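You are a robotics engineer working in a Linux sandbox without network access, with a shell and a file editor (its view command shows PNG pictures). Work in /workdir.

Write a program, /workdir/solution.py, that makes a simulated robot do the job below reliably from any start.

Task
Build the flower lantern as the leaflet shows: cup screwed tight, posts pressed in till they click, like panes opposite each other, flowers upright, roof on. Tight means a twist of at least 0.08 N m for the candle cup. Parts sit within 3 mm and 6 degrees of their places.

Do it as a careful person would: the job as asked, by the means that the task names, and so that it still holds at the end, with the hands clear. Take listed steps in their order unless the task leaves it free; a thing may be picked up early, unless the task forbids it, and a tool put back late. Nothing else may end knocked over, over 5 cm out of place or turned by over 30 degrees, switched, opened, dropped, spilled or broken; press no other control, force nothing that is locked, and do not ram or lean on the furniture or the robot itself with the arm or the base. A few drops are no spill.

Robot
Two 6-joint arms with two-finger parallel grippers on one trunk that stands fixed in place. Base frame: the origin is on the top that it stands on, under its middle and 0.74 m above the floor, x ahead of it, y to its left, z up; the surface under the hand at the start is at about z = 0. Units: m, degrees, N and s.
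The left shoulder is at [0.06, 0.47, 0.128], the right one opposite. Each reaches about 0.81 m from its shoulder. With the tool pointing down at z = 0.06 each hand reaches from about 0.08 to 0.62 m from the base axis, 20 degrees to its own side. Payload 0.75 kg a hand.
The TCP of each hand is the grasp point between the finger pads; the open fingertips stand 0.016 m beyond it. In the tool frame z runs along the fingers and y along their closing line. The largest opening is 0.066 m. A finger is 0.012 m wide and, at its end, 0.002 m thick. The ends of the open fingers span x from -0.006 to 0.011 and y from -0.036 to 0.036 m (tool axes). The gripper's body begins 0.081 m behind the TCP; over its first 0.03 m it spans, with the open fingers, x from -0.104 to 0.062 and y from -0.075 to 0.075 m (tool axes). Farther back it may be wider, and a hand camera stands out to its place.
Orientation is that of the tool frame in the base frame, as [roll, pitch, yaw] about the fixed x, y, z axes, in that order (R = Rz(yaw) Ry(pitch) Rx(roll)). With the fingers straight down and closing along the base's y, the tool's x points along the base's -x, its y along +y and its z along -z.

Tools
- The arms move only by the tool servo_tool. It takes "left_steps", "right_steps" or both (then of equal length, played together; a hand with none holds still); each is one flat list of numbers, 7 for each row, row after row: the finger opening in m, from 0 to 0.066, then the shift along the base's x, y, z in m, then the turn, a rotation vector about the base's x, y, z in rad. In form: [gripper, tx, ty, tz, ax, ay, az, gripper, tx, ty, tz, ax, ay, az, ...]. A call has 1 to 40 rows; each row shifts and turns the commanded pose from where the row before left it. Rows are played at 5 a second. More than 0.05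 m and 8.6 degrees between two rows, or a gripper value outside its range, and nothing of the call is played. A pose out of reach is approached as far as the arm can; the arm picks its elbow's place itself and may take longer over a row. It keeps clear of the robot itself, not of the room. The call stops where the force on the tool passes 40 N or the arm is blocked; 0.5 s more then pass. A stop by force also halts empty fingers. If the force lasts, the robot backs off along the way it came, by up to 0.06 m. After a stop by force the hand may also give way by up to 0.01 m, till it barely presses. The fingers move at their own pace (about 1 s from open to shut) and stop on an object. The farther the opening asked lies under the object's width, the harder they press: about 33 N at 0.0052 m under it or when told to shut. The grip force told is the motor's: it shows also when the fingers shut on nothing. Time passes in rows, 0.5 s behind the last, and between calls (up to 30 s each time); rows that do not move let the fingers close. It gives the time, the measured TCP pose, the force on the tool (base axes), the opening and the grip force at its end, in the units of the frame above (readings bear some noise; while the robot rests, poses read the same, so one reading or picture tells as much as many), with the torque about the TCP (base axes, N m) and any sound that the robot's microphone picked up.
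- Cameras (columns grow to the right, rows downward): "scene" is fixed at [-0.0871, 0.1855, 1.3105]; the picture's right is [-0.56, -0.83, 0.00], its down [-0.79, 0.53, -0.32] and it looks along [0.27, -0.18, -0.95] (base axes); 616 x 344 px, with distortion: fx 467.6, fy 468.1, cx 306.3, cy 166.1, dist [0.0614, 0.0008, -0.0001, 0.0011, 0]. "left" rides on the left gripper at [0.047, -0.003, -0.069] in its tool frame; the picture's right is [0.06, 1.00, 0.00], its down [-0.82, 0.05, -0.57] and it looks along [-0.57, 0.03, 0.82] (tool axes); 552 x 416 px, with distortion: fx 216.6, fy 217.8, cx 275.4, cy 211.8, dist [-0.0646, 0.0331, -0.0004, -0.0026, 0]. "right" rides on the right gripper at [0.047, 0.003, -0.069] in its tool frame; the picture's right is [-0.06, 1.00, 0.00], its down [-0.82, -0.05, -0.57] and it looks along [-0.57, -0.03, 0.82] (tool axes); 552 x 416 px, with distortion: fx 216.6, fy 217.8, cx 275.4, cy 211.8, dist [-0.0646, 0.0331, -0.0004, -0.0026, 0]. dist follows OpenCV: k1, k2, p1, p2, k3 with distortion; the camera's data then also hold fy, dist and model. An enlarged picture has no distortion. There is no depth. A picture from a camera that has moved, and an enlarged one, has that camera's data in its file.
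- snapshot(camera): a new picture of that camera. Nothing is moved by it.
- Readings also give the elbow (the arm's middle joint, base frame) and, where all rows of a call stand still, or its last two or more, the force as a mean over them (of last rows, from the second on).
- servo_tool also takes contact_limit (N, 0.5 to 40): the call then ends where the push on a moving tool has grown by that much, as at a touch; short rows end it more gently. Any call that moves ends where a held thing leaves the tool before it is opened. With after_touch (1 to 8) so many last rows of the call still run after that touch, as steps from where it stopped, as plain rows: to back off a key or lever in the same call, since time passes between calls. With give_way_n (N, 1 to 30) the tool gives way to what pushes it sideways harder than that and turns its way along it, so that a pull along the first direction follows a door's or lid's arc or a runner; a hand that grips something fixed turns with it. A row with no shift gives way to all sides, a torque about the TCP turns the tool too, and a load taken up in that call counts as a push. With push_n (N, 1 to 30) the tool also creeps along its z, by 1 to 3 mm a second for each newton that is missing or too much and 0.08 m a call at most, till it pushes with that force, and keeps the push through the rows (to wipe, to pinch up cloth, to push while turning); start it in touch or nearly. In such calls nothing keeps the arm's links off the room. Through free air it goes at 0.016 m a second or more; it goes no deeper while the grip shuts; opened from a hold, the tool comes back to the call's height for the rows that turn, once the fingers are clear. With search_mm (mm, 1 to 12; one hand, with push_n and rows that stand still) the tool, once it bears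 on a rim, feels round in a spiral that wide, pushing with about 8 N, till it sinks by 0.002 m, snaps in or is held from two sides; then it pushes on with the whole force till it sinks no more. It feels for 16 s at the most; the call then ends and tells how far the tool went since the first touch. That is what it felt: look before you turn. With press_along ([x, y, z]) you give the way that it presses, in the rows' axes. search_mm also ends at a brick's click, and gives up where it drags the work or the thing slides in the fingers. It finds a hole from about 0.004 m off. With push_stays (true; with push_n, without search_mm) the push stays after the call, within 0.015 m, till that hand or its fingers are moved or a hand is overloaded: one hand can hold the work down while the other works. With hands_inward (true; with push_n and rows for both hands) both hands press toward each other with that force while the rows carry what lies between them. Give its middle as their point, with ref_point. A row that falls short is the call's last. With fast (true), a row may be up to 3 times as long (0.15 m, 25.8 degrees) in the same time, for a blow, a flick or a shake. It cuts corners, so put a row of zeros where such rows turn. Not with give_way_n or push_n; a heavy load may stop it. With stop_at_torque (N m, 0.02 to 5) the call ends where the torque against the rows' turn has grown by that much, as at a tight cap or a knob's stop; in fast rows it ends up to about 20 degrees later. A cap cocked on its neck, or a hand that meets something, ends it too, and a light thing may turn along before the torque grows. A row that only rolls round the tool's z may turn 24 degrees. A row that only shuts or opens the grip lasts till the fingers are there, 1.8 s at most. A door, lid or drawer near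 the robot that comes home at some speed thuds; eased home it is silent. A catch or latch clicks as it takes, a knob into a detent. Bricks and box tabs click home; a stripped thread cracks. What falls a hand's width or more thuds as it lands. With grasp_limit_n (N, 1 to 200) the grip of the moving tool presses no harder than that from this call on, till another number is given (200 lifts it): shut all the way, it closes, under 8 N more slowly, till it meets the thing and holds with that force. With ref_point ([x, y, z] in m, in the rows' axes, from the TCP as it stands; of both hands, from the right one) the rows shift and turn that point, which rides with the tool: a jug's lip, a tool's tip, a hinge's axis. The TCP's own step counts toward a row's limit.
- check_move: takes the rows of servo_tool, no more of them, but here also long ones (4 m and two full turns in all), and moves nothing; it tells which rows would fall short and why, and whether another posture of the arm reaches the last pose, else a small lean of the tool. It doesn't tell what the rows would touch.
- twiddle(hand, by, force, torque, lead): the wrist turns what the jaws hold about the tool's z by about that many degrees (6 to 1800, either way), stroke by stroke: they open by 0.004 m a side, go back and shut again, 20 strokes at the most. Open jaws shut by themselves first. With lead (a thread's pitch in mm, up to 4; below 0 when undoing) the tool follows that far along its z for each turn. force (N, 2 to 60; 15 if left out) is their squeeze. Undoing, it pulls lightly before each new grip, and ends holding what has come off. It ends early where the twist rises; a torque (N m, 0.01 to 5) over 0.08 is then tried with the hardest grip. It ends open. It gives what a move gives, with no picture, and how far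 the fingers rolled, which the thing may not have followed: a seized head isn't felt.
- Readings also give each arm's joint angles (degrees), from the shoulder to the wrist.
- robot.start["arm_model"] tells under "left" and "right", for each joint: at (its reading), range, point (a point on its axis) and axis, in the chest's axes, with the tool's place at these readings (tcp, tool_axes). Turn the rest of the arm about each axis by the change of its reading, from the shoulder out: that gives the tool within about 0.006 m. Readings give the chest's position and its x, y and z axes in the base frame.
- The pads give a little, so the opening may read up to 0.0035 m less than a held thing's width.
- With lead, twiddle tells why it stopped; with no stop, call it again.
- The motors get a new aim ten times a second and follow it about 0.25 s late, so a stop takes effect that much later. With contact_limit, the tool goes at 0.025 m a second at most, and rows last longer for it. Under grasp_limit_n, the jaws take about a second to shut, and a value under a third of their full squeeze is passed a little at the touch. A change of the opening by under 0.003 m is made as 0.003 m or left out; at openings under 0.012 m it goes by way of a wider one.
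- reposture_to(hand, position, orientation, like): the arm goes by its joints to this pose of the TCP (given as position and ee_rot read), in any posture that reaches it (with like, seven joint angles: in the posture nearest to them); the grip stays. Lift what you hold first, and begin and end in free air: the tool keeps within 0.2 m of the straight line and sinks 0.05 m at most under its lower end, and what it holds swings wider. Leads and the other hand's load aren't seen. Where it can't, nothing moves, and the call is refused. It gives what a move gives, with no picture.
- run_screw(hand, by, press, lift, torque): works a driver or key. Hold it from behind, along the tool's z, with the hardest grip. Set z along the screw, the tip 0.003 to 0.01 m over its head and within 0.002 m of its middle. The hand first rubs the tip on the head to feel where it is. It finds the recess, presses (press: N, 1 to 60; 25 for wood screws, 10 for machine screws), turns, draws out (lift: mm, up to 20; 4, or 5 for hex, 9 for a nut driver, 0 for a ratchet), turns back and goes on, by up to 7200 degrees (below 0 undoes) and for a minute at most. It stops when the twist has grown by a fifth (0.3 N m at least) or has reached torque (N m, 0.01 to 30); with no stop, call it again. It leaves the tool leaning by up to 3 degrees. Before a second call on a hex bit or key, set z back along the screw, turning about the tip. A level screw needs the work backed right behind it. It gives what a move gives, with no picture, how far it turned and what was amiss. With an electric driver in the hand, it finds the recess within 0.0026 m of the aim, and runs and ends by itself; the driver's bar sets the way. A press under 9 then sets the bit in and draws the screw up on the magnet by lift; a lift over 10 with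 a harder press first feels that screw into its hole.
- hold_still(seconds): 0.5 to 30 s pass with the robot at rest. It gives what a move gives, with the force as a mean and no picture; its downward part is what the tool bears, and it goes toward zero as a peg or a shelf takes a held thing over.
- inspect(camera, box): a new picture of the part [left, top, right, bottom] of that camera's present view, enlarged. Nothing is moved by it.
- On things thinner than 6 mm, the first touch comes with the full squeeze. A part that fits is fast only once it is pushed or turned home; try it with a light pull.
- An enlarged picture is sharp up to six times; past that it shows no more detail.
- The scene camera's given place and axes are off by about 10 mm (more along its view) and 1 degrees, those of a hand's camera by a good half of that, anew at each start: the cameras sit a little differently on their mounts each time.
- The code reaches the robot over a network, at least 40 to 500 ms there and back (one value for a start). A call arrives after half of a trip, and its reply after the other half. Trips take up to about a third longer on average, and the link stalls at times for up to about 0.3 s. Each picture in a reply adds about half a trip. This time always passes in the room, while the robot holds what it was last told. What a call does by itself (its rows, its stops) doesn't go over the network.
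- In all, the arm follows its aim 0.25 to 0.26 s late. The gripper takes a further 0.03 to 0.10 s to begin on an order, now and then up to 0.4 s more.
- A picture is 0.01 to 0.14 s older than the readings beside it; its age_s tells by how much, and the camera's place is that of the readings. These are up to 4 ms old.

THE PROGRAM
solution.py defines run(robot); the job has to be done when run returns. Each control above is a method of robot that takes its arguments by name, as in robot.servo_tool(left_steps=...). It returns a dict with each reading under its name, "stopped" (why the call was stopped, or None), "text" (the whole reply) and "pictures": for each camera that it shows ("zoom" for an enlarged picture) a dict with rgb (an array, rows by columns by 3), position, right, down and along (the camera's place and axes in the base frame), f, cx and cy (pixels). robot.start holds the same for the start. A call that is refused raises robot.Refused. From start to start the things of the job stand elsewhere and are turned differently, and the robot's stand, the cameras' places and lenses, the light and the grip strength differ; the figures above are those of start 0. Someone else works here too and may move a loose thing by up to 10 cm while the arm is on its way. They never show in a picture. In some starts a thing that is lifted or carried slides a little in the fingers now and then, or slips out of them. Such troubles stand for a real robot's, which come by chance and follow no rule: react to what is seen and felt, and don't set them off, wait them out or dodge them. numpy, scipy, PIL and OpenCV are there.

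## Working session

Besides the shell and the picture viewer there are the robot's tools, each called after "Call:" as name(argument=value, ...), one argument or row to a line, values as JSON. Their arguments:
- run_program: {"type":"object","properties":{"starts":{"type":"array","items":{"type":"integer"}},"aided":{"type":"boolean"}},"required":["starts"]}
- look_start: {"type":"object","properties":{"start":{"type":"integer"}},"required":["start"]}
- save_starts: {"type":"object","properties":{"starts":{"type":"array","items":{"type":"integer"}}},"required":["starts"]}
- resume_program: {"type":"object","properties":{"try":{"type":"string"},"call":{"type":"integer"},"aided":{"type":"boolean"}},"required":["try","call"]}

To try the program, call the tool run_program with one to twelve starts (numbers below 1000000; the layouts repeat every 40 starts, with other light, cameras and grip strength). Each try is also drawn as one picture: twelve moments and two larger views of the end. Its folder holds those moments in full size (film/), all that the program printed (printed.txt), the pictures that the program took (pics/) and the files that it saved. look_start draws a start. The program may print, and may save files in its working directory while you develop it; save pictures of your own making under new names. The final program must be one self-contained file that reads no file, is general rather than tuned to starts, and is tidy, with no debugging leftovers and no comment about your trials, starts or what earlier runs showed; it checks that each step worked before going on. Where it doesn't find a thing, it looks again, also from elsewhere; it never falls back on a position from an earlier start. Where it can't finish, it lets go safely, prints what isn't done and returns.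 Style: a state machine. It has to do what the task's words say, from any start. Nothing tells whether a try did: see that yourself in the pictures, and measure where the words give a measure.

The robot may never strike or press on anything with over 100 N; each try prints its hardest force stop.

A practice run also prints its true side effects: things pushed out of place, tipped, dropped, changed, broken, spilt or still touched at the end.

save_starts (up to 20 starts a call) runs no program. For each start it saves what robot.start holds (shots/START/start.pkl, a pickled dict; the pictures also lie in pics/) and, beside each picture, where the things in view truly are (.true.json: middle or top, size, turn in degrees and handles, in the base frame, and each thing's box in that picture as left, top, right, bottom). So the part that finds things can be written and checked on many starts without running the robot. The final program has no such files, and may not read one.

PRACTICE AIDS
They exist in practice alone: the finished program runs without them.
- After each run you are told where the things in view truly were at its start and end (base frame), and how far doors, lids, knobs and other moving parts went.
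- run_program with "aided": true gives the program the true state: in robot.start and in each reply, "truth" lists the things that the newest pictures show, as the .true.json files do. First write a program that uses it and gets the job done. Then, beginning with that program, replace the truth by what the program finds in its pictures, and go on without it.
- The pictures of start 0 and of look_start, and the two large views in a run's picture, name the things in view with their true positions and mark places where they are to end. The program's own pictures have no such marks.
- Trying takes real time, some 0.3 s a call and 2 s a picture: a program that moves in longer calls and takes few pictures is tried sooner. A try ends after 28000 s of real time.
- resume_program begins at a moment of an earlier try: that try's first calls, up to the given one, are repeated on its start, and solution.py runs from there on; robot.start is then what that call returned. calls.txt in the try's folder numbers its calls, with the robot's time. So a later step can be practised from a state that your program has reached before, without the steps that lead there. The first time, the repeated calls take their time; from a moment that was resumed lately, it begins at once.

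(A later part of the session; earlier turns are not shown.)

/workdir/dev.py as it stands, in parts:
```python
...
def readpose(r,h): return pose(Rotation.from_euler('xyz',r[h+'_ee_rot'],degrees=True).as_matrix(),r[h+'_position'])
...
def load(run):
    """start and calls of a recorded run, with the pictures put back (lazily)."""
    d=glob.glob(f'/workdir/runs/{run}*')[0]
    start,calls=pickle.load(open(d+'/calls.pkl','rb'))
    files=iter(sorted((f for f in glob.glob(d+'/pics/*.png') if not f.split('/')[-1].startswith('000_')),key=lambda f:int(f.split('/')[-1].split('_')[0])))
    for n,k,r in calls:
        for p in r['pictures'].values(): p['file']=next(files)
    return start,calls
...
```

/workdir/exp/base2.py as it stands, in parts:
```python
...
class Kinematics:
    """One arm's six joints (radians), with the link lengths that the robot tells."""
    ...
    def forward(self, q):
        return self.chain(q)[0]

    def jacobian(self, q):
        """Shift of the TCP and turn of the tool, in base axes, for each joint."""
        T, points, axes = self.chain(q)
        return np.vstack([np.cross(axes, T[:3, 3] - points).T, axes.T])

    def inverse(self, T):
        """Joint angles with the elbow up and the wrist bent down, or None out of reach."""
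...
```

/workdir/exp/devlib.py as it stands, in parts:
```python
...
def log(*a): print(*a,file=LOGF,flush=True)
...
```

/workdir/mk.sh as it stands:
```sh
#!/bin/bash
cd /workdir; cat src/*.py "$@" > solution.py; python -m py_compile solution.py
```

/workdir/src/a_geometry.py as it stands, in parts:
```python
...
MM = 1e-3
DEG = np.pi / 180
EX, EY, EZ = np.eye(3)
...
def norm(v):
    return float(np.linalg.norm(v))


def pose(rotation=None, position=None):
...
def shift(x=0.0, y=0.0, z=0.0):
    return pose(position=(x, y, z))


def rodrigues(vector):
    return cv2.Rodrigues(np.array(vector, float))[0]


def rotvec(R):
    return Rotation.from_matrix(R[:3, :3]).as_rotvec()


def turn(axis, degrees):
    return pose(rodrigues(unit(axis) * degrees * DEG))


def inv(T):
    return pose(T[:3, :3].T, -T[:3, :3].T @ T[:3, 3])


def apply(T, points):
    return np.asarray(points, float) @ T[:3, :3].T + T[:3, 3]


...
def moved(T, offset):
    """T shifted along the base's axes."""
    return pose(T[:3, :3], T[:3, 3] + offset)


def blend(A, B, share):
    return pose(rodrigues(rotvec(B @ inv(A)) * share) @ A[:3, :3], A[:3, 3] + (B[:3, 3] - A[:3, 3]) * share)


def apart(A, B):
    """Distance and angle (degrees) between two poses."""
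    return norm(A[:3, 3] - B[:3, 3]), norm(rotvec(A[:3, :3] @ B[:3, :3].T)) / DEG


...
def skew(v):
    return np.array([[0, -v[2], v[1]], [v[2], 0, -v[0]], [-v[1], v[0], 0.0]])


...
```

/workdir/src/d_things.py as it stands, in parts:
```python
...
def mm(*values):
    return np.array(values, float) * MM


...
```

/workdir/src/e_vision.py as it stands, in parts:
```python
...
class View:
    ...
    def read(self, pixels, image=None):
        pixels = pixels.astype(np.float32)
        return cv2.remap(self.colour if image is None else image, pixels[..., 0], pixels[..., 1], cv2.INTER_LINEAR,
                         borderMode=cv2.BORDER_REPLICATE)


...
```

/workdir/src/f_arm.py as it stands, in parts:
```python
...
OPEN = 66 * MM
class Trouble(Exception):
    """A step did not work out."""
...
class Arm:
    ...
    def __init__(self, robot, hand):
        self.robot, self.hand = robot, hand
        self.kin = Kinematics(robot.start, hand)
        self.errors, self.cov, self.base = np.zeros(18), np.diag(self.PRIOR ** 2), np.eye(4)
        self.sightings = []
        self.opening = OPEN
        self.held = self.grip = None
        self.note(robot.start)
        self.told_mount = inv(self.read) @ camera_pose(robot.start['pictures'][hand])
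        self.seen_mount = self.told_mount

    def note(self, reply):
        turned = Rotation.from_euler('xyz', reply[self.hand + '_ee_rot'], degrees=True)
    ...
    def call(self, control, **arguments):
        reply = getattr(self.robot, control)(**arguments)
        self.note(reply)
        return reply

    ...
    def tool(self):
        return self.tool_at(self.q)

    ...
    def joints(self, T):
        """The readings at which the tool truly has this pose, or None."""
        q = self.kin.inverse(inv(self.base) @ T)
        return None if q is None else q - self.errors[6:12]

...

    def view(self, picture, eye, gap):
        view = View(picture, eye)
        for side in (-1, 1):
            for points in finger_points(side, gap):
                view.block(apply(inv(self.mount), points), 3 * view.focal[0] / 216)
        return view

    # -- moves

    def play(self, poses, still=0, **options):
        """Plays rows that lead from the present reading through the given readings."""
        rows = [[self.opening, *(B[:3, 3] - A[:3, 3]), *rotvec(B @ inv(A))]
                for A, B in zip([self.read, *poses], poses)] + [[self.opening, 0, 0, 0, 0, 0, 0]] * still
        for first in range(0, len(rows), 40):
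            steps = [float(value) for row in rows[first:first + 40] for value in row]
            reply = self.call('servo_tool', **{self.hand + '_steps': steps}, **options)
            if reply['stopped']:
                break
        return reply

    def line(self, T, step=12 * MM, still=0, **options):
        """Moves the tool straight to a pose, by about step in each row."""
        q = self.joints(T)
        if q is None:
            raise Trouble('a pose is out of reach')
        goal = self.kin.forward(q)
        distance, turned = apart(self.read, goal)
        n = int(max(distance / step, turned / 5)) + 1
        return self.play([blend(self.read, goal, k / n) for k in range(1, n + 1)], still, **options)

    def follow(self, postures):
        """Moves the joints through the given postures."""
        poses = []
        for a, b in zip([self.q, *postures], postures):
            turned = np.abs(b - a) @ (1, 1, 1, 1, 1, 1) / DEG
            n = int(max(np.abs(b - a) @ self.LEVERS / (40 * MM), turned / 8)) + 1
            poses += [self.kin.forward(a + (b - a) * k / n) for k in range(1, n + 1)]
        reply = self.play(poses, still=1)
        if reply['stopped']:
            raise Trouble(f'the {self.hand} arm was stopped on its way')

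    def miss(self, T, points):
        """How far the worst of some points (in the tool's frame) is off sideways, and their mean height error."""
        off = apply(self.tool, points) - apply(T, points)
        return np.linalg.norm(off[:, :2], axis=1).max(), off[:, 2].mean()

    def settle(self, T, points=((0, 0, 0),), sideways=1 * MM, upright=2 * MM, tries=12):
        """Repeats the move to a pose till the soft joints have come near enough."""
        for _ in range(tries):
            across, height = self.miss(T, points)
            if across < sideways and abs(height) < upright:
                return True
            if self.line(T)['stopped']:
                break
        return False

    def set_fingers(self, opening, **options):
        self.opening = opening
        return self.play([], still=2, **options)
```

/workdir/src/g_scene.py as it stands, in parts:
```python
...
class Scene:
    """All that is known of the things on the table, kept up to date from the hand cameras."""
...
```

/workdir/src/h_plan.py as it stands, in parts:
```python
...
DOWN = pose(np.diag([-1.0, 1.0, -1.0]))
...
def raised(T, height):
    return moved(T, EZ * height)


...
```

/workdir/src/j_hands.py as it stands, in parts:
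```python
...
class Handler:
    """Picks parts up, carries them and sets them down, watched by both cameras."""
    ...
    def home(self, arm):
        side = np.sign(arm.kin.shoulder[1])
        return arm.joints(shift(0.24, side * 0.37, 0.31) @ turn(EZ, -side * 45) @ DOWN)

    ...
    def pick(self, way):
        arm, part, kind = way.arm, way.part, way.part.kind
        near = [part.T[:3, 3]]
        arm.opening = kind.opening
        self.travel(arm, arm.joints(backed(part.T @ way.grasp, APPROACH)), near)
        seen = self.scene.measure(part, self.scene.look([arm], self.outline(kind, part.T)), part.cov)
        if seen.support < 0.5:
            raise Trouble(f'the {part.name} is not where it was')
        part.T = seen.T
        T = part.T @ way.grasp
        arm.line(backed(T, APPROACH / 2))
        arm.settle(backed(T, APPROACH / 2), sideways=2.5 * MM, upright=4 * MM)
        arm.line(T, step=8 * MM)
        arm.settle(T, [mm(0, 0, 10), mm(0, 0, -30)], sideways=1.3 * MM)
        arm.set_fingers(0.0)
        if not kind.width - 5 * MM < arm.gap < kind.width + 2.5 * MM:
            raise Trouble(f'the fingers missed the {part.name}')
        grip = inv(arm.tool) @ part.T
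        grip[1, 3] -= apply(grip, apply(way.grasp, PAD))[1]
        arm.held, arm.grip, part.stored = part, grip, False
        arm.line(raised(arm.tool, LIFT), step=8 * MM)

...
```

```bash
cd /workdir && cat > tmp/c1.py <<'E'
import sys; sys.path.insert(0,'/workdir')
from dev import *
s,c=pickle.load(open('runs/013_start3/calls.pkl','rb'))
for n,k,r in c:
    if r.get('stopped'): print(r['stopped']); print({a:b for a,b in r.items() if a not in('pictures','truth','text','arm_model')}); break
K=Kinematics(s,'left'); C=readpose(s,'left'); print(Rotation.from_matrix(C[:3,:3]).as_euler('xyz',degrees=True))
for i,(n,k,r) in enumerate(c):
    if n=='servo_tool' and 'left_steps' in k:
        for row in np.reshape(k['left_steps'],(-1,7)): C=pose(rodrigues(row[4:])@C[:3,:3],C[:3,3]+row[1:4])
        R=readpose(r,'left'); qc,qr=K.inverse(C),K.inverse(R)
        if i%4==0 or r['stopped'] or len(k['left_steps'])>70: print(i+1,(C[:3,3]-R[:3,3])*1e3,rotvec(C@inv(R))/DEG,(qc-qr)/DEG,round(qr[5]/DEG),r['left_ft_force'],'STOP' if r['stopped'] else '')
E
python tmp/c1.py | cut -c1-900 | head -60
```

```text
stopped in row 3 (left hand): the torque grew by the amount asked; the commanded pose is now the measured one
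{'stopped': 'stopped in row 3 (left hand): the torque grew by the amount asked; the commanded pose is now the measured one', 'time': 303.2, 'left_position': [0.3, 0.0119, 0.0572], 'left_ee_rot': [177.4, -0.7, -72.0], 'left_ft_force': [-2.3, 2.7, -3.5], 'left_torque': [-0.18, -0.3, 0.05], 'left_finger_gap': 0.0443, 'left_grasp_force': 32.0, 'left_joint angles': [61.3, 36.5, 0.0, 68.4, 2.8, 74.9, 168.5], 'left_elbow': [0.1689, 0.272, 0.3341], 'right_position': [0.3438, -0.1982, 0.2327], 'right_ee_rot': [-176.4, 34.1, -69.0], 'right_ft_force': [0.9, -0.1, 0.5], 'right_torque': [0.01, -0.02, -0.02], 'right_finger_gap': 0.0659, 'right_grasp_force': 0.1, 'right_joint angles': [27.6, -1.1, 0.0, 97.2, 34.1, 77.7, -88.0], 'right_elbow': [0.1079, -0.4451, 0.429], "left joints allow a turn about the tool's z of": [340.0, 0.0], 'chest position': [0.0001, 0.0001, 0.1278], 'chest axes': [[1.0, 0.0, 0.
[179.5  -0.6 179.9]
1 [-4.307  2.182  0.404] [ 0.122 -0.361 -0.227] [ 0.448 -0.99   0.948 -0.33  -0.151  0.137] 6 [4.9, -3.4, 2.2] 
4 [-0.645  1.666 -1.42 ] [-0.304 -1.439  0.088] [ 0.802 -0.915  1.523 -1.46  -1.23   0.86 ] -25 [1.6, -4.0, 4.0] 
7 [ 0.073 -0.655  0.148] [ 0.035 -1.047 -0.027] [ 0.36  -0.456  0.477 -0.755 -0.837 -0.124] -39 [-6.7, 5.0, -6.8] 
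9 [-1.905  1.179 -1.221] [-0.283 -0.15   0.231] [ 0.269 -0.571  0.77  -0.04  -0.463  0.549] 44 [3.1, -5.5, 3.2] 
12 [-1.603  1.813 -0.712] [ 0.411 -0.705  0.038] [ 0.45  -0.709  0.643 -0.73  -0.359  0.275] -16 [1.9, -1.4, 0.5] 
26 [-1.821 -0.505 -4.9  ] [ 0.922  0.    -0.369] [ 0.539  0.84  -0.083 -0.498  0.044  0.402] 9 [-0.1, -0.9, 2.9] 
29 [-0.234 -2.678 -4.948] [ 0.415 -0.165 -0.123] [ 0.418  1.03  -0.357 -0.378 -0.4    0.481] 9 [-1.3, 0.7, 1.3] 
33 [ 2.25  -4.79   6.586] [-0.949 -0.945 -0.001] [ 0.256 -0.545 -0.743 -0.446 -0.012  0.49 ] 9 [0.0, -0.2, -5.9] 
35 [-0.044 -4.033  2.472] [-0.045 -0.639 -0.331] [ 0.414  0.48  -1.343 -0.553  0.504  0.193] 2 [-5.8, 10.5, -1.2] 
37 [-1.9   -1.606 -1.176] [ 0.679 -0.307 -0.234] [ 0.486  0.551 -0.784 -0.617  0.663  0.384] 2 [1.2, -1.9, 1.9] 
49 [-1.487 -1.486  4.58 ] [ 0.146 -0.582  0.042] [ 0.435 -0.201 -0.545 -0.602  0.565  0.618] 2 [2.6, -4.8, 0.0] 
53 [ 0.604 -4.64  15.85 ] [-1.42  -1.218  0.261] [ 0.33  -1.179 -0.946 -0.404  0.263  0.676] 2 [0.1, -0.8, -3.3] 
57 [ 2.996 -4.994 19.52 ] [-1.848 -1.605  0.076] [ 0.171 -1.393 -1.248 -0.533  0.233  0.346] 2 [2.0, -4.7, -3.6] 
61 [ 1.289 -3.701  6.581] [ 0.031 -0.764  0.279] [ 0.331  0.299 -1.841 -0.724  1.161  0.811] 2 [2.3, -2.3, 0.0] 
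73 [ 2.04  -3.129  1.507] [-1.873 -0.131  0.448] [-0.324 -0.632  0.874  0.82  -1.942 -0.128] 165 [-4.1, 6.4, -0.2] 
77 [-0.319 -3.83  13.213] [-3.027 -0.847 -0.237] [-0.051 -2.309  1.668  0.816 -2.382 -0.6  ] 165 [4.1, -7.7, -1.9] 
81 [ 2.522 -2.432  9.918] [-2.599 -0.465  0.586] [-0.429 -1.712  1.231  0.915 -2.01  -0.152] 164 [-1.4, 1.8, -2.1] 
85 [ 2.864 -2.533  0.724] [-2.197 -0.405  0.112] [-0.408 -0.883  1.532  0.801 -2.731 -0.625] 165 [-1.5, 3.3, 1.0] 
91 [ 5.964 -2.433  1.124] [-0.473 -0.144 -0.222] [-0.469  0.78  -1.623  0.108  0.415 -0.681] 59 [-6.2, 7.7, 1.3] 
96 [ 1.564 -3.533  1.124] [-0.936 -0.969 -0.319] [ 0.183 -0.197  0.106 -0.357 -1.194 -0.18 ] -46 [-3.2, 3.7, 2.4] 
101 [ 2.364 -2.333  2.324] [-1.996 -0.653 -0.396] [-0.25  -1.065  1.484  0.466 -2.371 -0.999] -151 [-3.3, 5.4, -0.1] 
111 [ 3.764 -0.333 10.024] [-2.196 -0.453  1.076] [-0.61  -1.913  1.576  0.795 -1.811  0.097] 164 [7.0, -11.8, 1.0] 
113 [ 0.603 -3.375 13.318] [-2.617 -1.016 -0.137] [-0.032 -2.116  1.262  0.458 -1.903 -0.386] 167 [6.0, -10.6, -0.8] 
121 [ 3.082 -5.658 11.304] [-1.358 -0.306 -0.433] [-0.132  0.027 -2.238  0.384  0.933 -0.546] 61 [-6.4, 9.4, -10.3] 
126 [ 1.082 -4.558  6.304] [-1.2   -1.451 -0.281] [ 0.385 -0.652 -0.152 -0.631 -0.98   0.071] -45 [-4.1, 7.3, -5.9] 
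131 [ 2.182 -5.158 10.404] [-2.92  -0.857  0.227] [-0.201 -1.694  1.003  0.771 -2.219 -0.392] -150 [-8.0, 13.0, -9.9] 
141 [ 1.682 -3.258 14.704] [-2.727 -0.802  0.84 ] [-0.271 -2.326  1.37   0.804 -1.845  0.171] 164 [7.8, -13.0, -0.2] 
145 [-0.448 -4.232 14.2  ] [-2.641 -0.757  0.478] [ 0.041 -2.024  0.903  0.638 -1.576  0.288] 168 [2.9, -5.0, -2.9] 
149 [ 3.445 -3.496  9.227] [-2.454 -0.153  0.613] [-0.539 -1.147  0.339  1.114 -1.4   -0.266] 168 [-1.9, 2.0, -3.7] 
153 [ 0.938 -3.061  2.054] [-1.515  0.056  0.26 ] [-0.224 -0.417  0.395  0.832 -1.264 -0.237] 168 [-4.6, 9.2, -0.9] 
160 [ 1.761 -2.552  3.786] [-0.515  0.118  0.227] [-0.166  0.201 -1.088  0.355  0.495  0.022] 62 [-4.2, 9.1, -0.1] 
165 [ 1.561 -2.752  2.986] [-0.908 -0.999  0.131] [ 0.155 -0.476  0.231 -0.406 -1.063  0.282] -43 [-5.8, 10.4, 0.0] 
170 [ 2.661 -2.852  4.286] [-2.421 -0.958  0.012] [-0.233 -1.498  1.826  0.403 -2.855 -0.604] -148 [-7.0, 10.9, -1.2] 
180 [4.461 1.048 7.286] [-2.019 -0.239  1.612] [-0.802 -1.834  1.936  0.902 -2.036  0.392] 164 [3.7, -8.2, 2.0] 
181 [4.361 0.948 7.186] [-1.991 -0.341  1.308] [-0.742 -1.811  1.902  0.782 -2.023  0.166] 164 [5.2, -9.7, 1.3] 
185 [ 3.556 -3.293 16.35 ] [-3.111 -0.511  0.396] [-0.569 -2.102  0.646  1.132 -1.487 -0.525] 166 [2.6, -2.5, -3.9] 
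191 [ 2.556 -5.393 10.55 ] [-1.148 -0.235  0.189] [-0.089  0.012 -2.071  0.361  0.938  0.124] 60 [-5.3, 10.9, -9.7] 
196 [-0.144 -4.193  6.75 ] [-0.976 -1.527 -1.318] [ 0.572 -0.679 -0.204 -0.865 -0.655 -0.694] -44 [-2.7, 5.5, -2.8] 
201 [ 2.056 -5.593 10.75 ] [-3.795 -1.351 -1.018] [-0.133 -2.355  2.059  0.702 -3.425 -1.785] -149 [-3.9, 7.1, -6.1] 
211 [ 0.656 -3.093 14.45 ] [-2.93  -0.509  0.792] [-0.317 -2.462  1.683  1.167 -2.004 -0.05 ] 164 [7.8, -14.0, -1.1] 
213 [ 1.58  -2.18  13.094] [-3.377 -0.756  0.902] [-0.399 -2.63   2.193  1.04  -2.895  0.075] 168 [6.4, -11.5, -1.2] 
217 [ 2.675 -3.53   7.972] [-2.733 -0.281  0.617] [-0.479 -1.369  0.971  1.165 -2.113 -0.275] 168 [-2.6, 4.9, -1.9] 
221 [ 0.247 -3.793  1.606] [-2.274  0.162  0.321] [-0.297 -0.773  1.131  1.329 -2.251 -0.453] 169 [-3.4, 6.6, 2.9] 
226 [ 0.247 -3.793  1.506] [  -5.696   -0.369 -104.529] [  -0.454    2.071   -3.92     1.639    3.67  -105.381] 169 [-2.3, 2.7, -3.5] STOP
233 [-0.053 -3.993  1.606] [  -5.709   -0.336 -107.83 ] [  -0.331    2.176   -4.136    1.412    3.902 -108.496] 166 [-0.5, -0.8, 0.5] 
237 [-0.753 -4.493  2.006] [  -5.439   -0.323 -107.832] [  -0.074    2.304   -4.46     0.975    4.242 -108.119] 158 [-1.1, 1.5, 0.5] 
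```

```bash
cd /workdir && cat > exp/e14.py <<'E'
def go(robot):
    sc=Scene(robot)
    def rolls(arm,C,tag):
        rows=[]; out=[]
        def roll(d):
            nonlocal C
            n=int(abs(d)/8)+1
            steps=[float(v) for k in range(n) for v in [OPEN,0,0,0,*(C[:3,2]*d/n*DEG)]]+[OPEN,0,0,0,0,0,0]*2
            C=C@turn(EZ,d); r=arm.call('servo_tool',**{arm.hand+'_steps':steps})
            out.append(np.r_[arm.q[5]/DEG,(arm.read[:3,3]-C[:3,3])*1e3,rotvec(arm.read@inv(C))/DEG])
        roll((-160-arm.q[5]/DEG)*arm.kin.sense)
        for k in range(8): roll(40*arm.kin.sense)
        for k in range(4): roll(-80*arm.kin.sense)
        roll(200*arm.kin.sense)
        log(tag,arm.hand); log(np.array(out).round(1))
    for arm in sc.arms:
        log(arm.hand,robot.start[arm.hand+'_ee_rot'])
    l,r=sc.arms
    rolls(r,pose(DOWN[:3,:3],r.read[:3,3]),'down')
    P=[0.3,0.2,0.24]; O=[180,0,120]
    rep=l.call('reposture_to',hand='left',position=P,orientation=O); log(rep['text'][:200],rep['text'][-300:])
    rolls(l,pose(Rotation.from_euler('xyz',O,degrees=True).as_matrix(),P),'reposture')
    P=[0.3,-0.2,0.24]; O=[180,0,-120]
    rep=r.call('reposture_to',hand='right',position=P,orientation=O); log(rep['text'][:200],rep['text'][-300:])
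    rolls(r,pose(Rotation.from_euler('xyz',O,degrees=True).as_matrix(),P),'reposture')
E
./mk.sh exp/devlib.py exp/e14.py; python -c "
import pickle,numpy as np
for h in('left','right'):
    a=np.array([np.r_[pickle.load(open(f'shots/{s}/start.pkl','rb'))[h+'_position'],np.array(pickle.load(open(f'shots/{s}/start.pkl','rb'))[h+'_ee_rot'])%360] for s in range(40)]); a[:,4]=(a[:,4]+180)%360-180; print(a.min(0),a.max(0))"
```

```text
[ 2.741e-01  5.280e-02  2.246e-01  1.792e+02 -8.000e-01  1.797e+02] [  0.3679   0.3685   0.3453 179.6     -0.4    180.    ]
[  0.2758  -0.4689   0.2033 179.9     -0.8    180.1   ] [ 3.958e-01 -1.910e-02  3.426e-01  1.809e+02 -4.000e-01  1.804e+02]
```

Call:
run_program(
  starts=[3],
  aided=true,
)

```text
start 3: the program ran to its end; ended at 129 s after 44 calls; force stops 0; side effects: none; picture: runs/014_start3/film.png
truly, at the start (base frame, m): lantern plinth middle [0.313, 0.0, 0.025], turned -90.0 degrees; beeswax candle middle [0.02, 0.201, 0.032], turned 42.0 degrees; lavender pane middle [0.373, -0.155, 0.067], turned -90.0 degrees; heather pane middle [0.373, -0.28, 0.067], turned -90.0 degrees; heather pane middle [0.253, -0.155, 0.067], turned -90.0 degrees; lavender pane middle [0.253, -0.28, 0.067], turned -90.0 degrees; lantern roof middle [0.368, 0.18, 0.04], turned -90.0 degrees; candle cup middle [0.226, 0.151, 0.024], turned -144.0 degrees; grooved post middle [0.228, 0.305, 0.081], turned -90.0 degrees; grooved post middle [0.288, 0.305, 0.081], turned -90.0 degrees; grooved post middle [0.348, 0.305, 0.081], turned -90.0 degrees; grooved post middle [0.408, 0.305, 0.081], turned -90.0 degrees; flower lantern work board middle [0.313, 0.0, 0.014], turned -90.0 degrees; pink fluted bead middle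 [0.383, 0.45, 0.023], turned -90.0 degrees; flower lantern leaflet middle [0.566, 0.017, 0.133], turned -90.0 degrees; purple square bead middle [0.253, 0.45, 0.024], turned -42.0 degrees
truly, at the end (base frame, m): lantern plinth middle [0.313, 0.0, 0.025], turned -90.0 degrees; beeswax candle middle [0.02, 0.201, 0.032], turned 42.0 degrees; lavender pane middle [0.373, -0.155, 0.067], turned -90.0 degrees; heather pane middle [0.373, -0.28, 0.067], turned -90.0 degrees; heather pane middle [0.253, -0.155, 0.067], turned -90.0 degrees; lavender pane middle [0.253, -0.28, 0.067], turned -90.0 degrees; lantern roof middle [0.368, 0.18, 0.04], turned -90.0 degrees; candle cup middle [0.226, 0.151, 0.024], turned -144.0 degrees; grooved post middle [0.228, 0.305, 0.081], turned -90.0 degrees; grooved post middle [0.288, 0.305, 0.081], turned -90.0 degrees; grooved post middle [0.348, 0.305, 0.081], turned -90.0 degrees; grooved post middle [0.408, 0.305, 0.081], turned -90.0 degrees; flower lantern work board middle [0.313, 0.0, 0.014], turned -90.0 degrees; purple square bead middle [0.253, 0.45, 0.024], turned -42.0 degrees; pink fluted bead middle [0.383, 0.45, 0.023], turned -90.0 degrees; flower lantern leaflet middle [0.566, 0.017, 0.133], turned -90.0 degrees
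```

```bash
cd /workdir && cut -c1-200 runs/014_start3/log.txt | grep -v "^left_\|^right_\|^chest\|^$"
```

```text
left [179.5, -0.6, 179.9]
right [-179.3, -0.6, -179.7]
down right
[[-159.9    0.    -2.1    1.4   -1.3    0.6    0.1]
 [-120.1    0.1   -1.9    1.4   -1.2    0.7    0.3]
 [ -80.2   -0.7   -1.1    1.3   -1.     0.8    0.5]
 [ -40.4   -0.2   -0.4    0.    -0.9    0.8    0.7]
 [  -0.3    0.2   -0.2   -1.5   -0.9    0.7    0.5]
 [  39.8    0.6    0.2   -1.5   -0.8    0.6    0.4]
 [  79.9    0.1   -0.3   -1.4   -1.     0.7    0.3]
 [ 119.7    0.5   -0.5   -1.3   -1.     0.6    0.5]
 [ 159.8    0.    -1.3   -1.3   -1.1    0.8    0.4]
 [  80.1    0.1   -0.9   -1.1   -1.     0.7    0.1]
 [   0.3   -0.5   -0.4   -1.    -0.8    0.9   -0.1]
 [ -79.8   -1.4   -1.3    1.5   -1.     1.     0.1]
 [-159.4   -0.4   -1.8    1.5   -1.3    0.7   -0.4]
 [  39.8    0.2    0.8    0.2   -0.5    0.6    0.5]]
time: 44.4
le .4, 1.0, 1.1]
reposture left
[[-160.     1.1   -0.9   -9.     1.3    1.1    0.4]
 [-120.5    1.1   -0.8   -8.9    1.2    1.1   -0.1]
 [ -80.6    0.8   -1.    -8.7    1.2    1.1   -0.2]
 [ -40.6    0.9   -0.7   -8.6    1.2    1.    -0.3]
 [  -0.4    0.9   -0.8   -8.5    1.1    1.    -0.1]
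 [  39.4    0.2   -1.1   -8.8    1.1    1.    -0.3]
 [  79.5    0.2   -1.3   -8.6    0.9    1.    -0.2]
 [ 119.5    0.6   -1.3   -8.6    1.     0.9   -0.2]
 [ 159.9    1.1   -0.9   -8.3    1.     0.8    0.2]
 [  79.8    0.2   -0.5   -8.3    1.     1.     0.1]
 [   0.4    0.7   -0.3   -8.1    1.     0.8    0.7]
 [ -80.     0.7   -0.3   -8.     1.     0.8    0.3]
 [-159.7    0.5   -0.5   -7.8    0.9    0.9    0.7]
 [  39.6    0.2   -0.3   -7.3    0.8    0.8   -0.1]]
time: 87.2
le .8, 6.4, 3.1]
reposture right
[[-159.9    0.5    1.2   -8.9   -1.2    1.    -0.3]
 [-120.3    0.9    0.7   -8.8   -1.2    1.     0.1]
 [ -80.3    0.7    0.8   -8.5   -1.     1.     0.1]
 [ -40.3    0.6    0.9   -8.5   -1.     0.9    0.1]
 [  -0.2    1.2    0.3   -8.5   -1.1    0.9   -0.1]
 [  39.5    0.9    0.5   -8.4   -1.     0.9    0.2]
 [  79.4    0.7    0.5   -8.3   -0.9    1.     0.3]
 [ 119.6    0.9    0.2   -8.3   -1.     0.9    0.1]
 [ 159.9    1.1   -0.2   -8.2   -1.1    0.8   -0.2]
 [  80.2    1.1   -0.2   -8.    -1.     0.7   -0.5]
 [   0.1    0.7   -0.5   -7.8   -1.     0.8   -0.4]
 [ -80.     0.5   -0.6   -7.7   -1.     0.8   -0.3]
 [-159.7    0.8   -0.3   -7.5   -1.     0.7   -0.6]
 [  39.7   -0.1   -0.2   -7.    -0.8    0.9   -0. ]]
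```

```bash
cd /workdir && python - <<'E'
s=open('src/f_arm.py').read()
a=s.index("    # -- moves")
s=s[:a]+'''    # -- moves

    def take_command(self):
        """Commands the pose that the arm has, so that the commanded pose is known from here on."""
        start = self.robot.start
        self.aim = self.read
        try:
            self.call('reposture_to', hand=self.hand, position=start[self.hand + '_position'],
                      orientation=start[self.hand + '_ee_rot'], like=start[self.hand + '_joint angles'])
        except self.robot.Refused:
            pass

    @property
    def lag(self):
        """How far each joint's command is ahead of its reading."""
        aimed = self.kin.inverse(self.aim)
        return self.sag if aimed is None else (aimed - self.q + np.pi) % (2 * np.pi) - np.pi

    def play(self, aims, still=0, **options):
        """Leads the commanded pose through the given poses."""
        aims = [*aims] + [[self.aim, *aims][-1]] * still
        for first in range(0, len(aims), 40):
            chunk = aims[first:first + 40]
            steps = [float(value) for A, B in zip([self.aim, *chunk], chunk)
                     for value in (self.opening, *(B[:3, 3] - A[:3, 3]), *rotvec(B @ inv(A)))]
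            reply = self.call('servo_tool', **{self.hand + '_steps': steps}, **options)
            self.aim = self.read if reply['stopped'] else chunk[-1]
            if reply['stopped']:
                break
        return reply

    def step(self, change, pace=12 * MM, still=0, **options):
        """Changes the joints' commands; the commanded pose goes straight, by about pace in each row."""
        goal = self.kin.forward(self.q + self.lag + change)
        distance, turned = apart(self.aim, goal)
        n = int(max(distance / pace, turned / 5)) + 1
        return self.play([blend(self.aim, goal, k / n) for k in range(1, n + 1)], still, **options)

    def line(self, T, pace=12 * MM, still=0, **options):
        """Moves the tool straight to a pose."""
        q = self.joints(T)
        if q is None:
            raise Trouble('a pose is out of reach')
        return self.step(q - self.q, pace, still, **options)

    def roll(self, degrees, pace, **options):
        """Turns the tool about its own z, by about pace degrees in each row."""
        n = int(abs(degrees) / pace) + 1
        return self.play([self.aim @ turn(EZ, degrees * k / n) for k in range(1, n + 1)], **options)

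    def follow(self, postures):
        """Moves the joints through the given postures."""
        aims, postures = [], [self.q + self.lag] + [q + self.sag for q in postures]
        for a, b in zip(postures, postures[1:]):
            n = int(max(np.abs(b - a) @ self.LEVERS / (40 * MM), np.abs(b - a).sum() / (8 * DEG))) + 1
            aims += [self.kin.forward(a + (b - a) * k / n) for k in range(1, n + 1)]
        if self.play(aims, still=1)['stopped']:
            raise Trouble(f'the {self.hand} arm was stopped on its way')
        self.sag += 0.3 * (np.clip(self.lag, -2 * DEG, 2 * DEG) - self.sag)

    def miss(self, T, points):
        """How far the worst of some points (in the tool's frame) is off sideways, and their mean height error."""
        off = apply(self.tool, points) - apply(T, points)
        return np.linalg.norm(off[:, :2], axis=1).max(), off[:, 2].mean()

    def settle(self, T, points=((0, 0, 0),), sideways=1 * MM, upright=2 * MM, tries=12):
        """Repeats the move to a pose till the soft joints have come near enough."""
        for _ in range(tries):
            across, height = self.miss(T, points)
            if across < sideways and abs(height) < upright:
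                return True
            if self.line(T)['stopped']:
                break
        return False

    def set_fingers(self, opening, **options):
        self.opening = opening
        return self.play([], still=2, **options)
'''
s=s.replace("""        self.held = self.grip = None
""","""        self.held = self.grip = self.aim = None
        self.sag = np.zeros(6)
""")
s=s.replace("""        self.seen_mount = self.told_mount
""","""        self.seen_mount = self.told_mount
        self.take_command()
""")
open('src/f_arm.py','w').write(s)
s=open('src/j_hands.py').read().replace("step=8 * MM","pace=8 * MM"); open('src/j_hands.py','w').write(s)
E
cat > exp/e15.py <<'E'
def go(robot):
    sc=Scene(robot); l,r=sc.arms; res=[]
    rng=np.random.default_rng(0)
    def lat(arm,T,P): return (apply(arm.tool,P)-apply(T,P))
    def corr(arm,T,P,mode,zerr):
        """joint change for the task error"""
        J=arm.kin.jacobian(arm.q); p=arm.tool[:3,:3]@P; J[:3]-=skew(p)@J[3:]
        e=np.r_[-lat(arm,T,P),rotvec(T@inv(arm.tool))]; e[2]=zerr
        if mode=='cart': return np.linalg.solve(J,e)
        w=1/np.r_[0.3e-3,0.3e-3,mode[0]*1e-3,np.ones(3)*mode[1]*DEG]; pen=1/(np.array(mode[2])*DEG)
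        if zerr==0 and mode[3]: 
            n=norm(e[3:]); e[3:]*=max(0,1-0.7*DEG/n)
        return np.linalg.solve((J.T*w**2)@J+np.diag(pen**2),(J.T*w**2)@e)
    modes={'cart':'cart','elbow':(30,1.5,(1,.03,1,.03,.03,.3),1),'wrist':(30,3,(1,.03,.03,.03,1,.3),1),'mix':(30,1,(1,.05,.5,.2,.2,.3),1)}
    for arm,T,P in((l,shift(0.3,0.1,0.2)@turn(EZ,-60)@DOWN,mm(0,0,23)),(r,shift(0.32,-0.15,0.26)@turn(EZ,90)@turn(EY,-30)@DOWN,None)):
        if P is None: P=inv(T)[:3,:3]@mm(0,0,-110)
        for rep in range(4):
          for name,mode in modes.items():
            Tt=moved(T,rng.normal(size=3)*(.01,.01,0))
            arm.follow([arm.joints(moved(Tt,rng.normal(size=3)*.02+EZ*.04))]); arm.line(raised(Tt,12*MM)); arm.line(raised(Tt,8*MM))
            E=[]
            for k in range(10):
                e=lat(arm,Tt,P); E.append(norm(e[:2]))
                if E[-1]<0.5*MM: break
                arm.step(corr(arm,Tt,P,mode,0))
            z0=lat(arm,Tt,P)[2]; S=[]
            for k in range(10):
                J=arm.kin.jacobian(arm.q); 
                if mode=='cart': d=corr(arm,Tt,P,mode,-3*MM)
                else:
                    d=corr(arm,Tt,P,mode,0)*(norm(lat(arm,Tt,P)[:2])>0.4*MM); d[1]+=-3*MM/J[2,1]
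                arm.step(d); e=lat(arm,Tt,P); S.append((round(norm(e[:2])*1e3,1),round((z0-e[2])*1e3)))
                if z0-e[2]>8*MM: break
            log(arm.hand[0],name,'settle',np.round(np.array(E)*1e3,1).tolist(),'sink',S,'ang %.1f'%apart(arm.tool,Tt)[1])
        arm.follow([Handler(sc).home(arm)])
E
./mk.sh exp/devlib.py exp/e15.py
```

```text
(no output)
```

Call:
run_program(
  starts=[25],
  aided=true,
)

```text
start 25: the program ran to its end; ended at 419 s after 382 calls; force stops 0; side effects: none; picture: runs/015_start25/film.png
truly, at the start (base frame, m): lantern plinth middle [0.313, -0.1, 0.025], turned -90.0 degrees; beeswax candle middle [0.126, 0.004, 0.032], turned -155.0 degrees; lavender pane middle [0.373, -0.255, 0.067], turned -90.0 degrees; heather pane middle [0.373, -0.38, 0.067], turned -90.0 degrees; heather pane middle [0.253, -0.255, 0.067], turned -90.0 degrees; lavender pane middle [0.253, -0.38, 0.067], turned -90.0 degrees; lantern roof middle [0.368, 0.08, 0.04], turned -90.0 degrees; candle cup middle [0.258, 0.007, 0.024], turned -95.0 degrees; grooved post middle [0.228, 0.205, 0.081], turned -90.0 degrees; grooved post middle [0.288, 0.205, 0.081], turned -90.0 degrees; grooved post middle [0.348, 0.205, 0.081], turned -90.0 degrees; grooved post middle [0.408, 0.205, 0.081], turned -90.0 degrees; flower lantern work board middle [0.313, -0.1, 0.014], turned -90.0 degrees; flower lantern leaflet middle [0.569, -0.132, 0.133], turned -91.0 degrees; pink fluted bead middle [0.383, 0.35, 0.023], turned -90.0 degrees; purple square bead middle [0.253, 0.35, 0.024], turned -42.0 degrees
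truly, at the end (base frame, m): lantern plinth middle [0.313, -0.1, 0.025], turned -90.0 degrees; beeswax candle middle [0.126, 0.004, 0.032], turned -155.0 degrees; lavender pane middle [0.373, -0.255, 0.067], turned -90.0 degrees; heather pane middle [0.373, -0.38, 0.067], turned -90.0 degrees; heather pane middle [0.253, -0.255, 0.067], turned -90.0 degrees; lavender pane middle [0.253, -0.38, 0.067], turned -90.0 degrees; lantern roof middle [0.368, 0.08, 0.04], turned -90.0 degrees; candle cup middle [0.258, 0.007, 0.024], turned -95.0 degrees; grooved post middle [0.228, 0.205, 0.081], turned -90.0 degrees; grooved post middle [0.288, 0.205, 0.081], turned -90.0 degrees; grooved post middle [0.348, 0.205, 0.081], turned -90.0 degrees; grooved post middle [0.408, 0.205, 0.081], turned -90.0 degrees; purple square bead middle [0.253, 0.35, 0.024], turned -42.0 degrees; green ball bead middle [0.243, 0.45, 0.029], turned -90.0 degrees; pink fluted bead middle [0.383, 0.35, 0.023], turned -90.0 degrees; blue cone bead middle [0.383, 0.45, 0.025], turned -90.0 degrees
```

```bash
cd /workdir && sort -s -k1,2 runs/015_start25/log.txt | sed 's/), (/ /g; s/, /,/g' | cut -c1-200
```

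```text
l cart settle [0.5,0.5,0.6,1.0,1.7,1.5,1.6,0.3] sink [(0.9,1 1.0,2 0.8,3 0.6,8 0.4,12)] ang 0.1
l cart settle [0.5,0.7,1.5,1.3,0.7,0.7,1.4,0.4] sink [(0.1,2 0.1,4 1.6,5 1.1,5 1.2,7 0.7,8)] ang 0.3
l cart settle [1.0,1.7,1.7,1.2,0.4] sink [(0.6,3 0.4,8 1.0,13)] ang 0.3
l cart settle [1.0,0.5,0.8,0.7,0.6,1.3,0.3] sink [(0.7,5 1.0,9)] ang 0.2
l elbow settle [0.4] sink [(0.6,1 0.6,3 1.6,4 1.8,3 0.7,5 1.3,5 1.4,8)] ang 1.0
l elbow settle [0.5,0.6,0.5,0.4] sink [(0.7,0 1.3,0 0.8,-1 0.5,1 1.1,4 1.6,7 1.8,10)] ang 1.0
l elbow settle [0.5] sink [(0.5,3 0.4,3 0.4,3 0.6,3 0.2,5 0.4,7 0.7,11)] ang 1.5
l elbow settle [0.6,0.7,0.8,0.7,0.6,0.2] sink [(0.5,0 0.4,1 0.9,2 0.7,3 0.4,6 0.9,10)] ang 1.1
l mix settle [0.6,0.7,0.8,1.2,1.4,1.4,1.4,0.6,0.4] sink [(1.1,0 1.1,0 1.0,0 0.9,3 1.3,8 1.1,9)] ang 0.8
l mix settle [1.4,0.3] sink [(0.4,3 0.5,6 0.7,7 1.0,12)] ang 1.4
l mix settle [1.7,0.9,0.5,0.5,0.7,0.7,0.8,0.4] sink [(0.2,2 0.4,5 0.7,6 1.1,11)] ang 1.6
l mix settle [0.8,0.8,0.6,0.5,0.8,0.3] sink [(0.1,0 1.5,4 2.0,7 1.4,12)] ang 1.0
l wrist settle [1.2,0.9,0.9,2.0,1.4,0.7,0.2] sink [(1.2,0 0.8,0 0.5,3 0.7,5 1.2,7 0.4,10)] ang 1.0
l wrist settle [0.7,0.6,0.7,1.3,0.5] sink [(0.6,0 0.7,0 0.5,0 0.4,1 1.1,5 0.6,8 0.5,11)] ang 1.3
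l wrist settle [0.6,0.5,1.0,1.2,0.5,0.6,0.5,0.3] sink [(1.6,1 1.5,3 0.3,5 0.5,11)] ang 2.5
l wrist settle [0.2] sink [(0.6,1 0.5,2 1.1,2 0.8,3 0.5,5 1.0,9)] ang 0.8
r cart settle [1.7,0.9,1.1,1.2,1.2,0.5] sink [(1.9,2 0.8,7 0.9,10)] ang 0.4
r cart settle [4.2,0.2] sink [(1.0,3 0.9,7 1.2,12)] ang 0.3
r cart settle [1.0,0.9,1.0,1.2,1.2,0.9,1.1,0.7,3.6,3.2] sink [(2.5,4 1.1,7 0.5,12)] ang 0.1
r cart settle [0.7,0.6,0.8,0.8,0.5] sink [(0.6,2 0.4,4 0.8,7 1.1,10)] ang 0.2
r elbow settle [1.1,0.5] sink [(0.7,3 0.4,8 0.4,11)] ang 1.5
r elbow settle [2.1,0.6,0.6,0.4] sink [(0.2,3 0.9,7 1.0,10)] ang 1.1
r elbow settle [2.5,0.5] sink [(0.4,4 0.5,6 0.6,10)] ang 1.4
r elbow settle [1.3,0.6,0.3] sink [(1.0,1 1.4,2 0.8,7 0.9,8 1.2,12)] ang 1.3
r mix settle [1.0,0.8,0.6,0.5] sink [(0.5,0 0.7,-1 1.4,1 0.7,4 0.8,7 0.5,11)] ang 1.5
r mix settle [1.1,0.8,0.6,0.5,1.3,1.5,1.6,0.4] sink [(0.5,0 1.2,0 1.8,3 1.5,6 1.0,10)] ang 0.9
r mix settle [1.6,1.6,1.8,0.8,0.9,0.9,0.8,1.3,0.9,1.0] sink [(1.3,0 0.7,-1 1.5,0 1.8,3 1.8,7 2.1,9)] ang 1.2
r mix settle [0.5,0.4] sink [(1.6,3 1.7,4 2.0,8 0.7,12)] ang 1.8
r wrist settle [0.7,0.8,2.0,1.5,0.2] sink [(1.1,0 0.8,0 1.1,3 1.4,5 1.1,11)] ang 1.5
r wrist settle [0.2] sink [(0.8,0 0.4,0 0.1,1 0.5,4 0.8,6 1.0,10)] ang 1.0
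r wrist settle [2.6,1.8,1.8,1.0,1.9,1.4,1.1,1.8,2.1,2.1] sink [(1.6,0 0.8,3 0.7,7 1.1,9)] ang 1.8
r wrist settle [0.0] sink [(1.4,3 1.0,6 1.7,11)] ang 1.2
```

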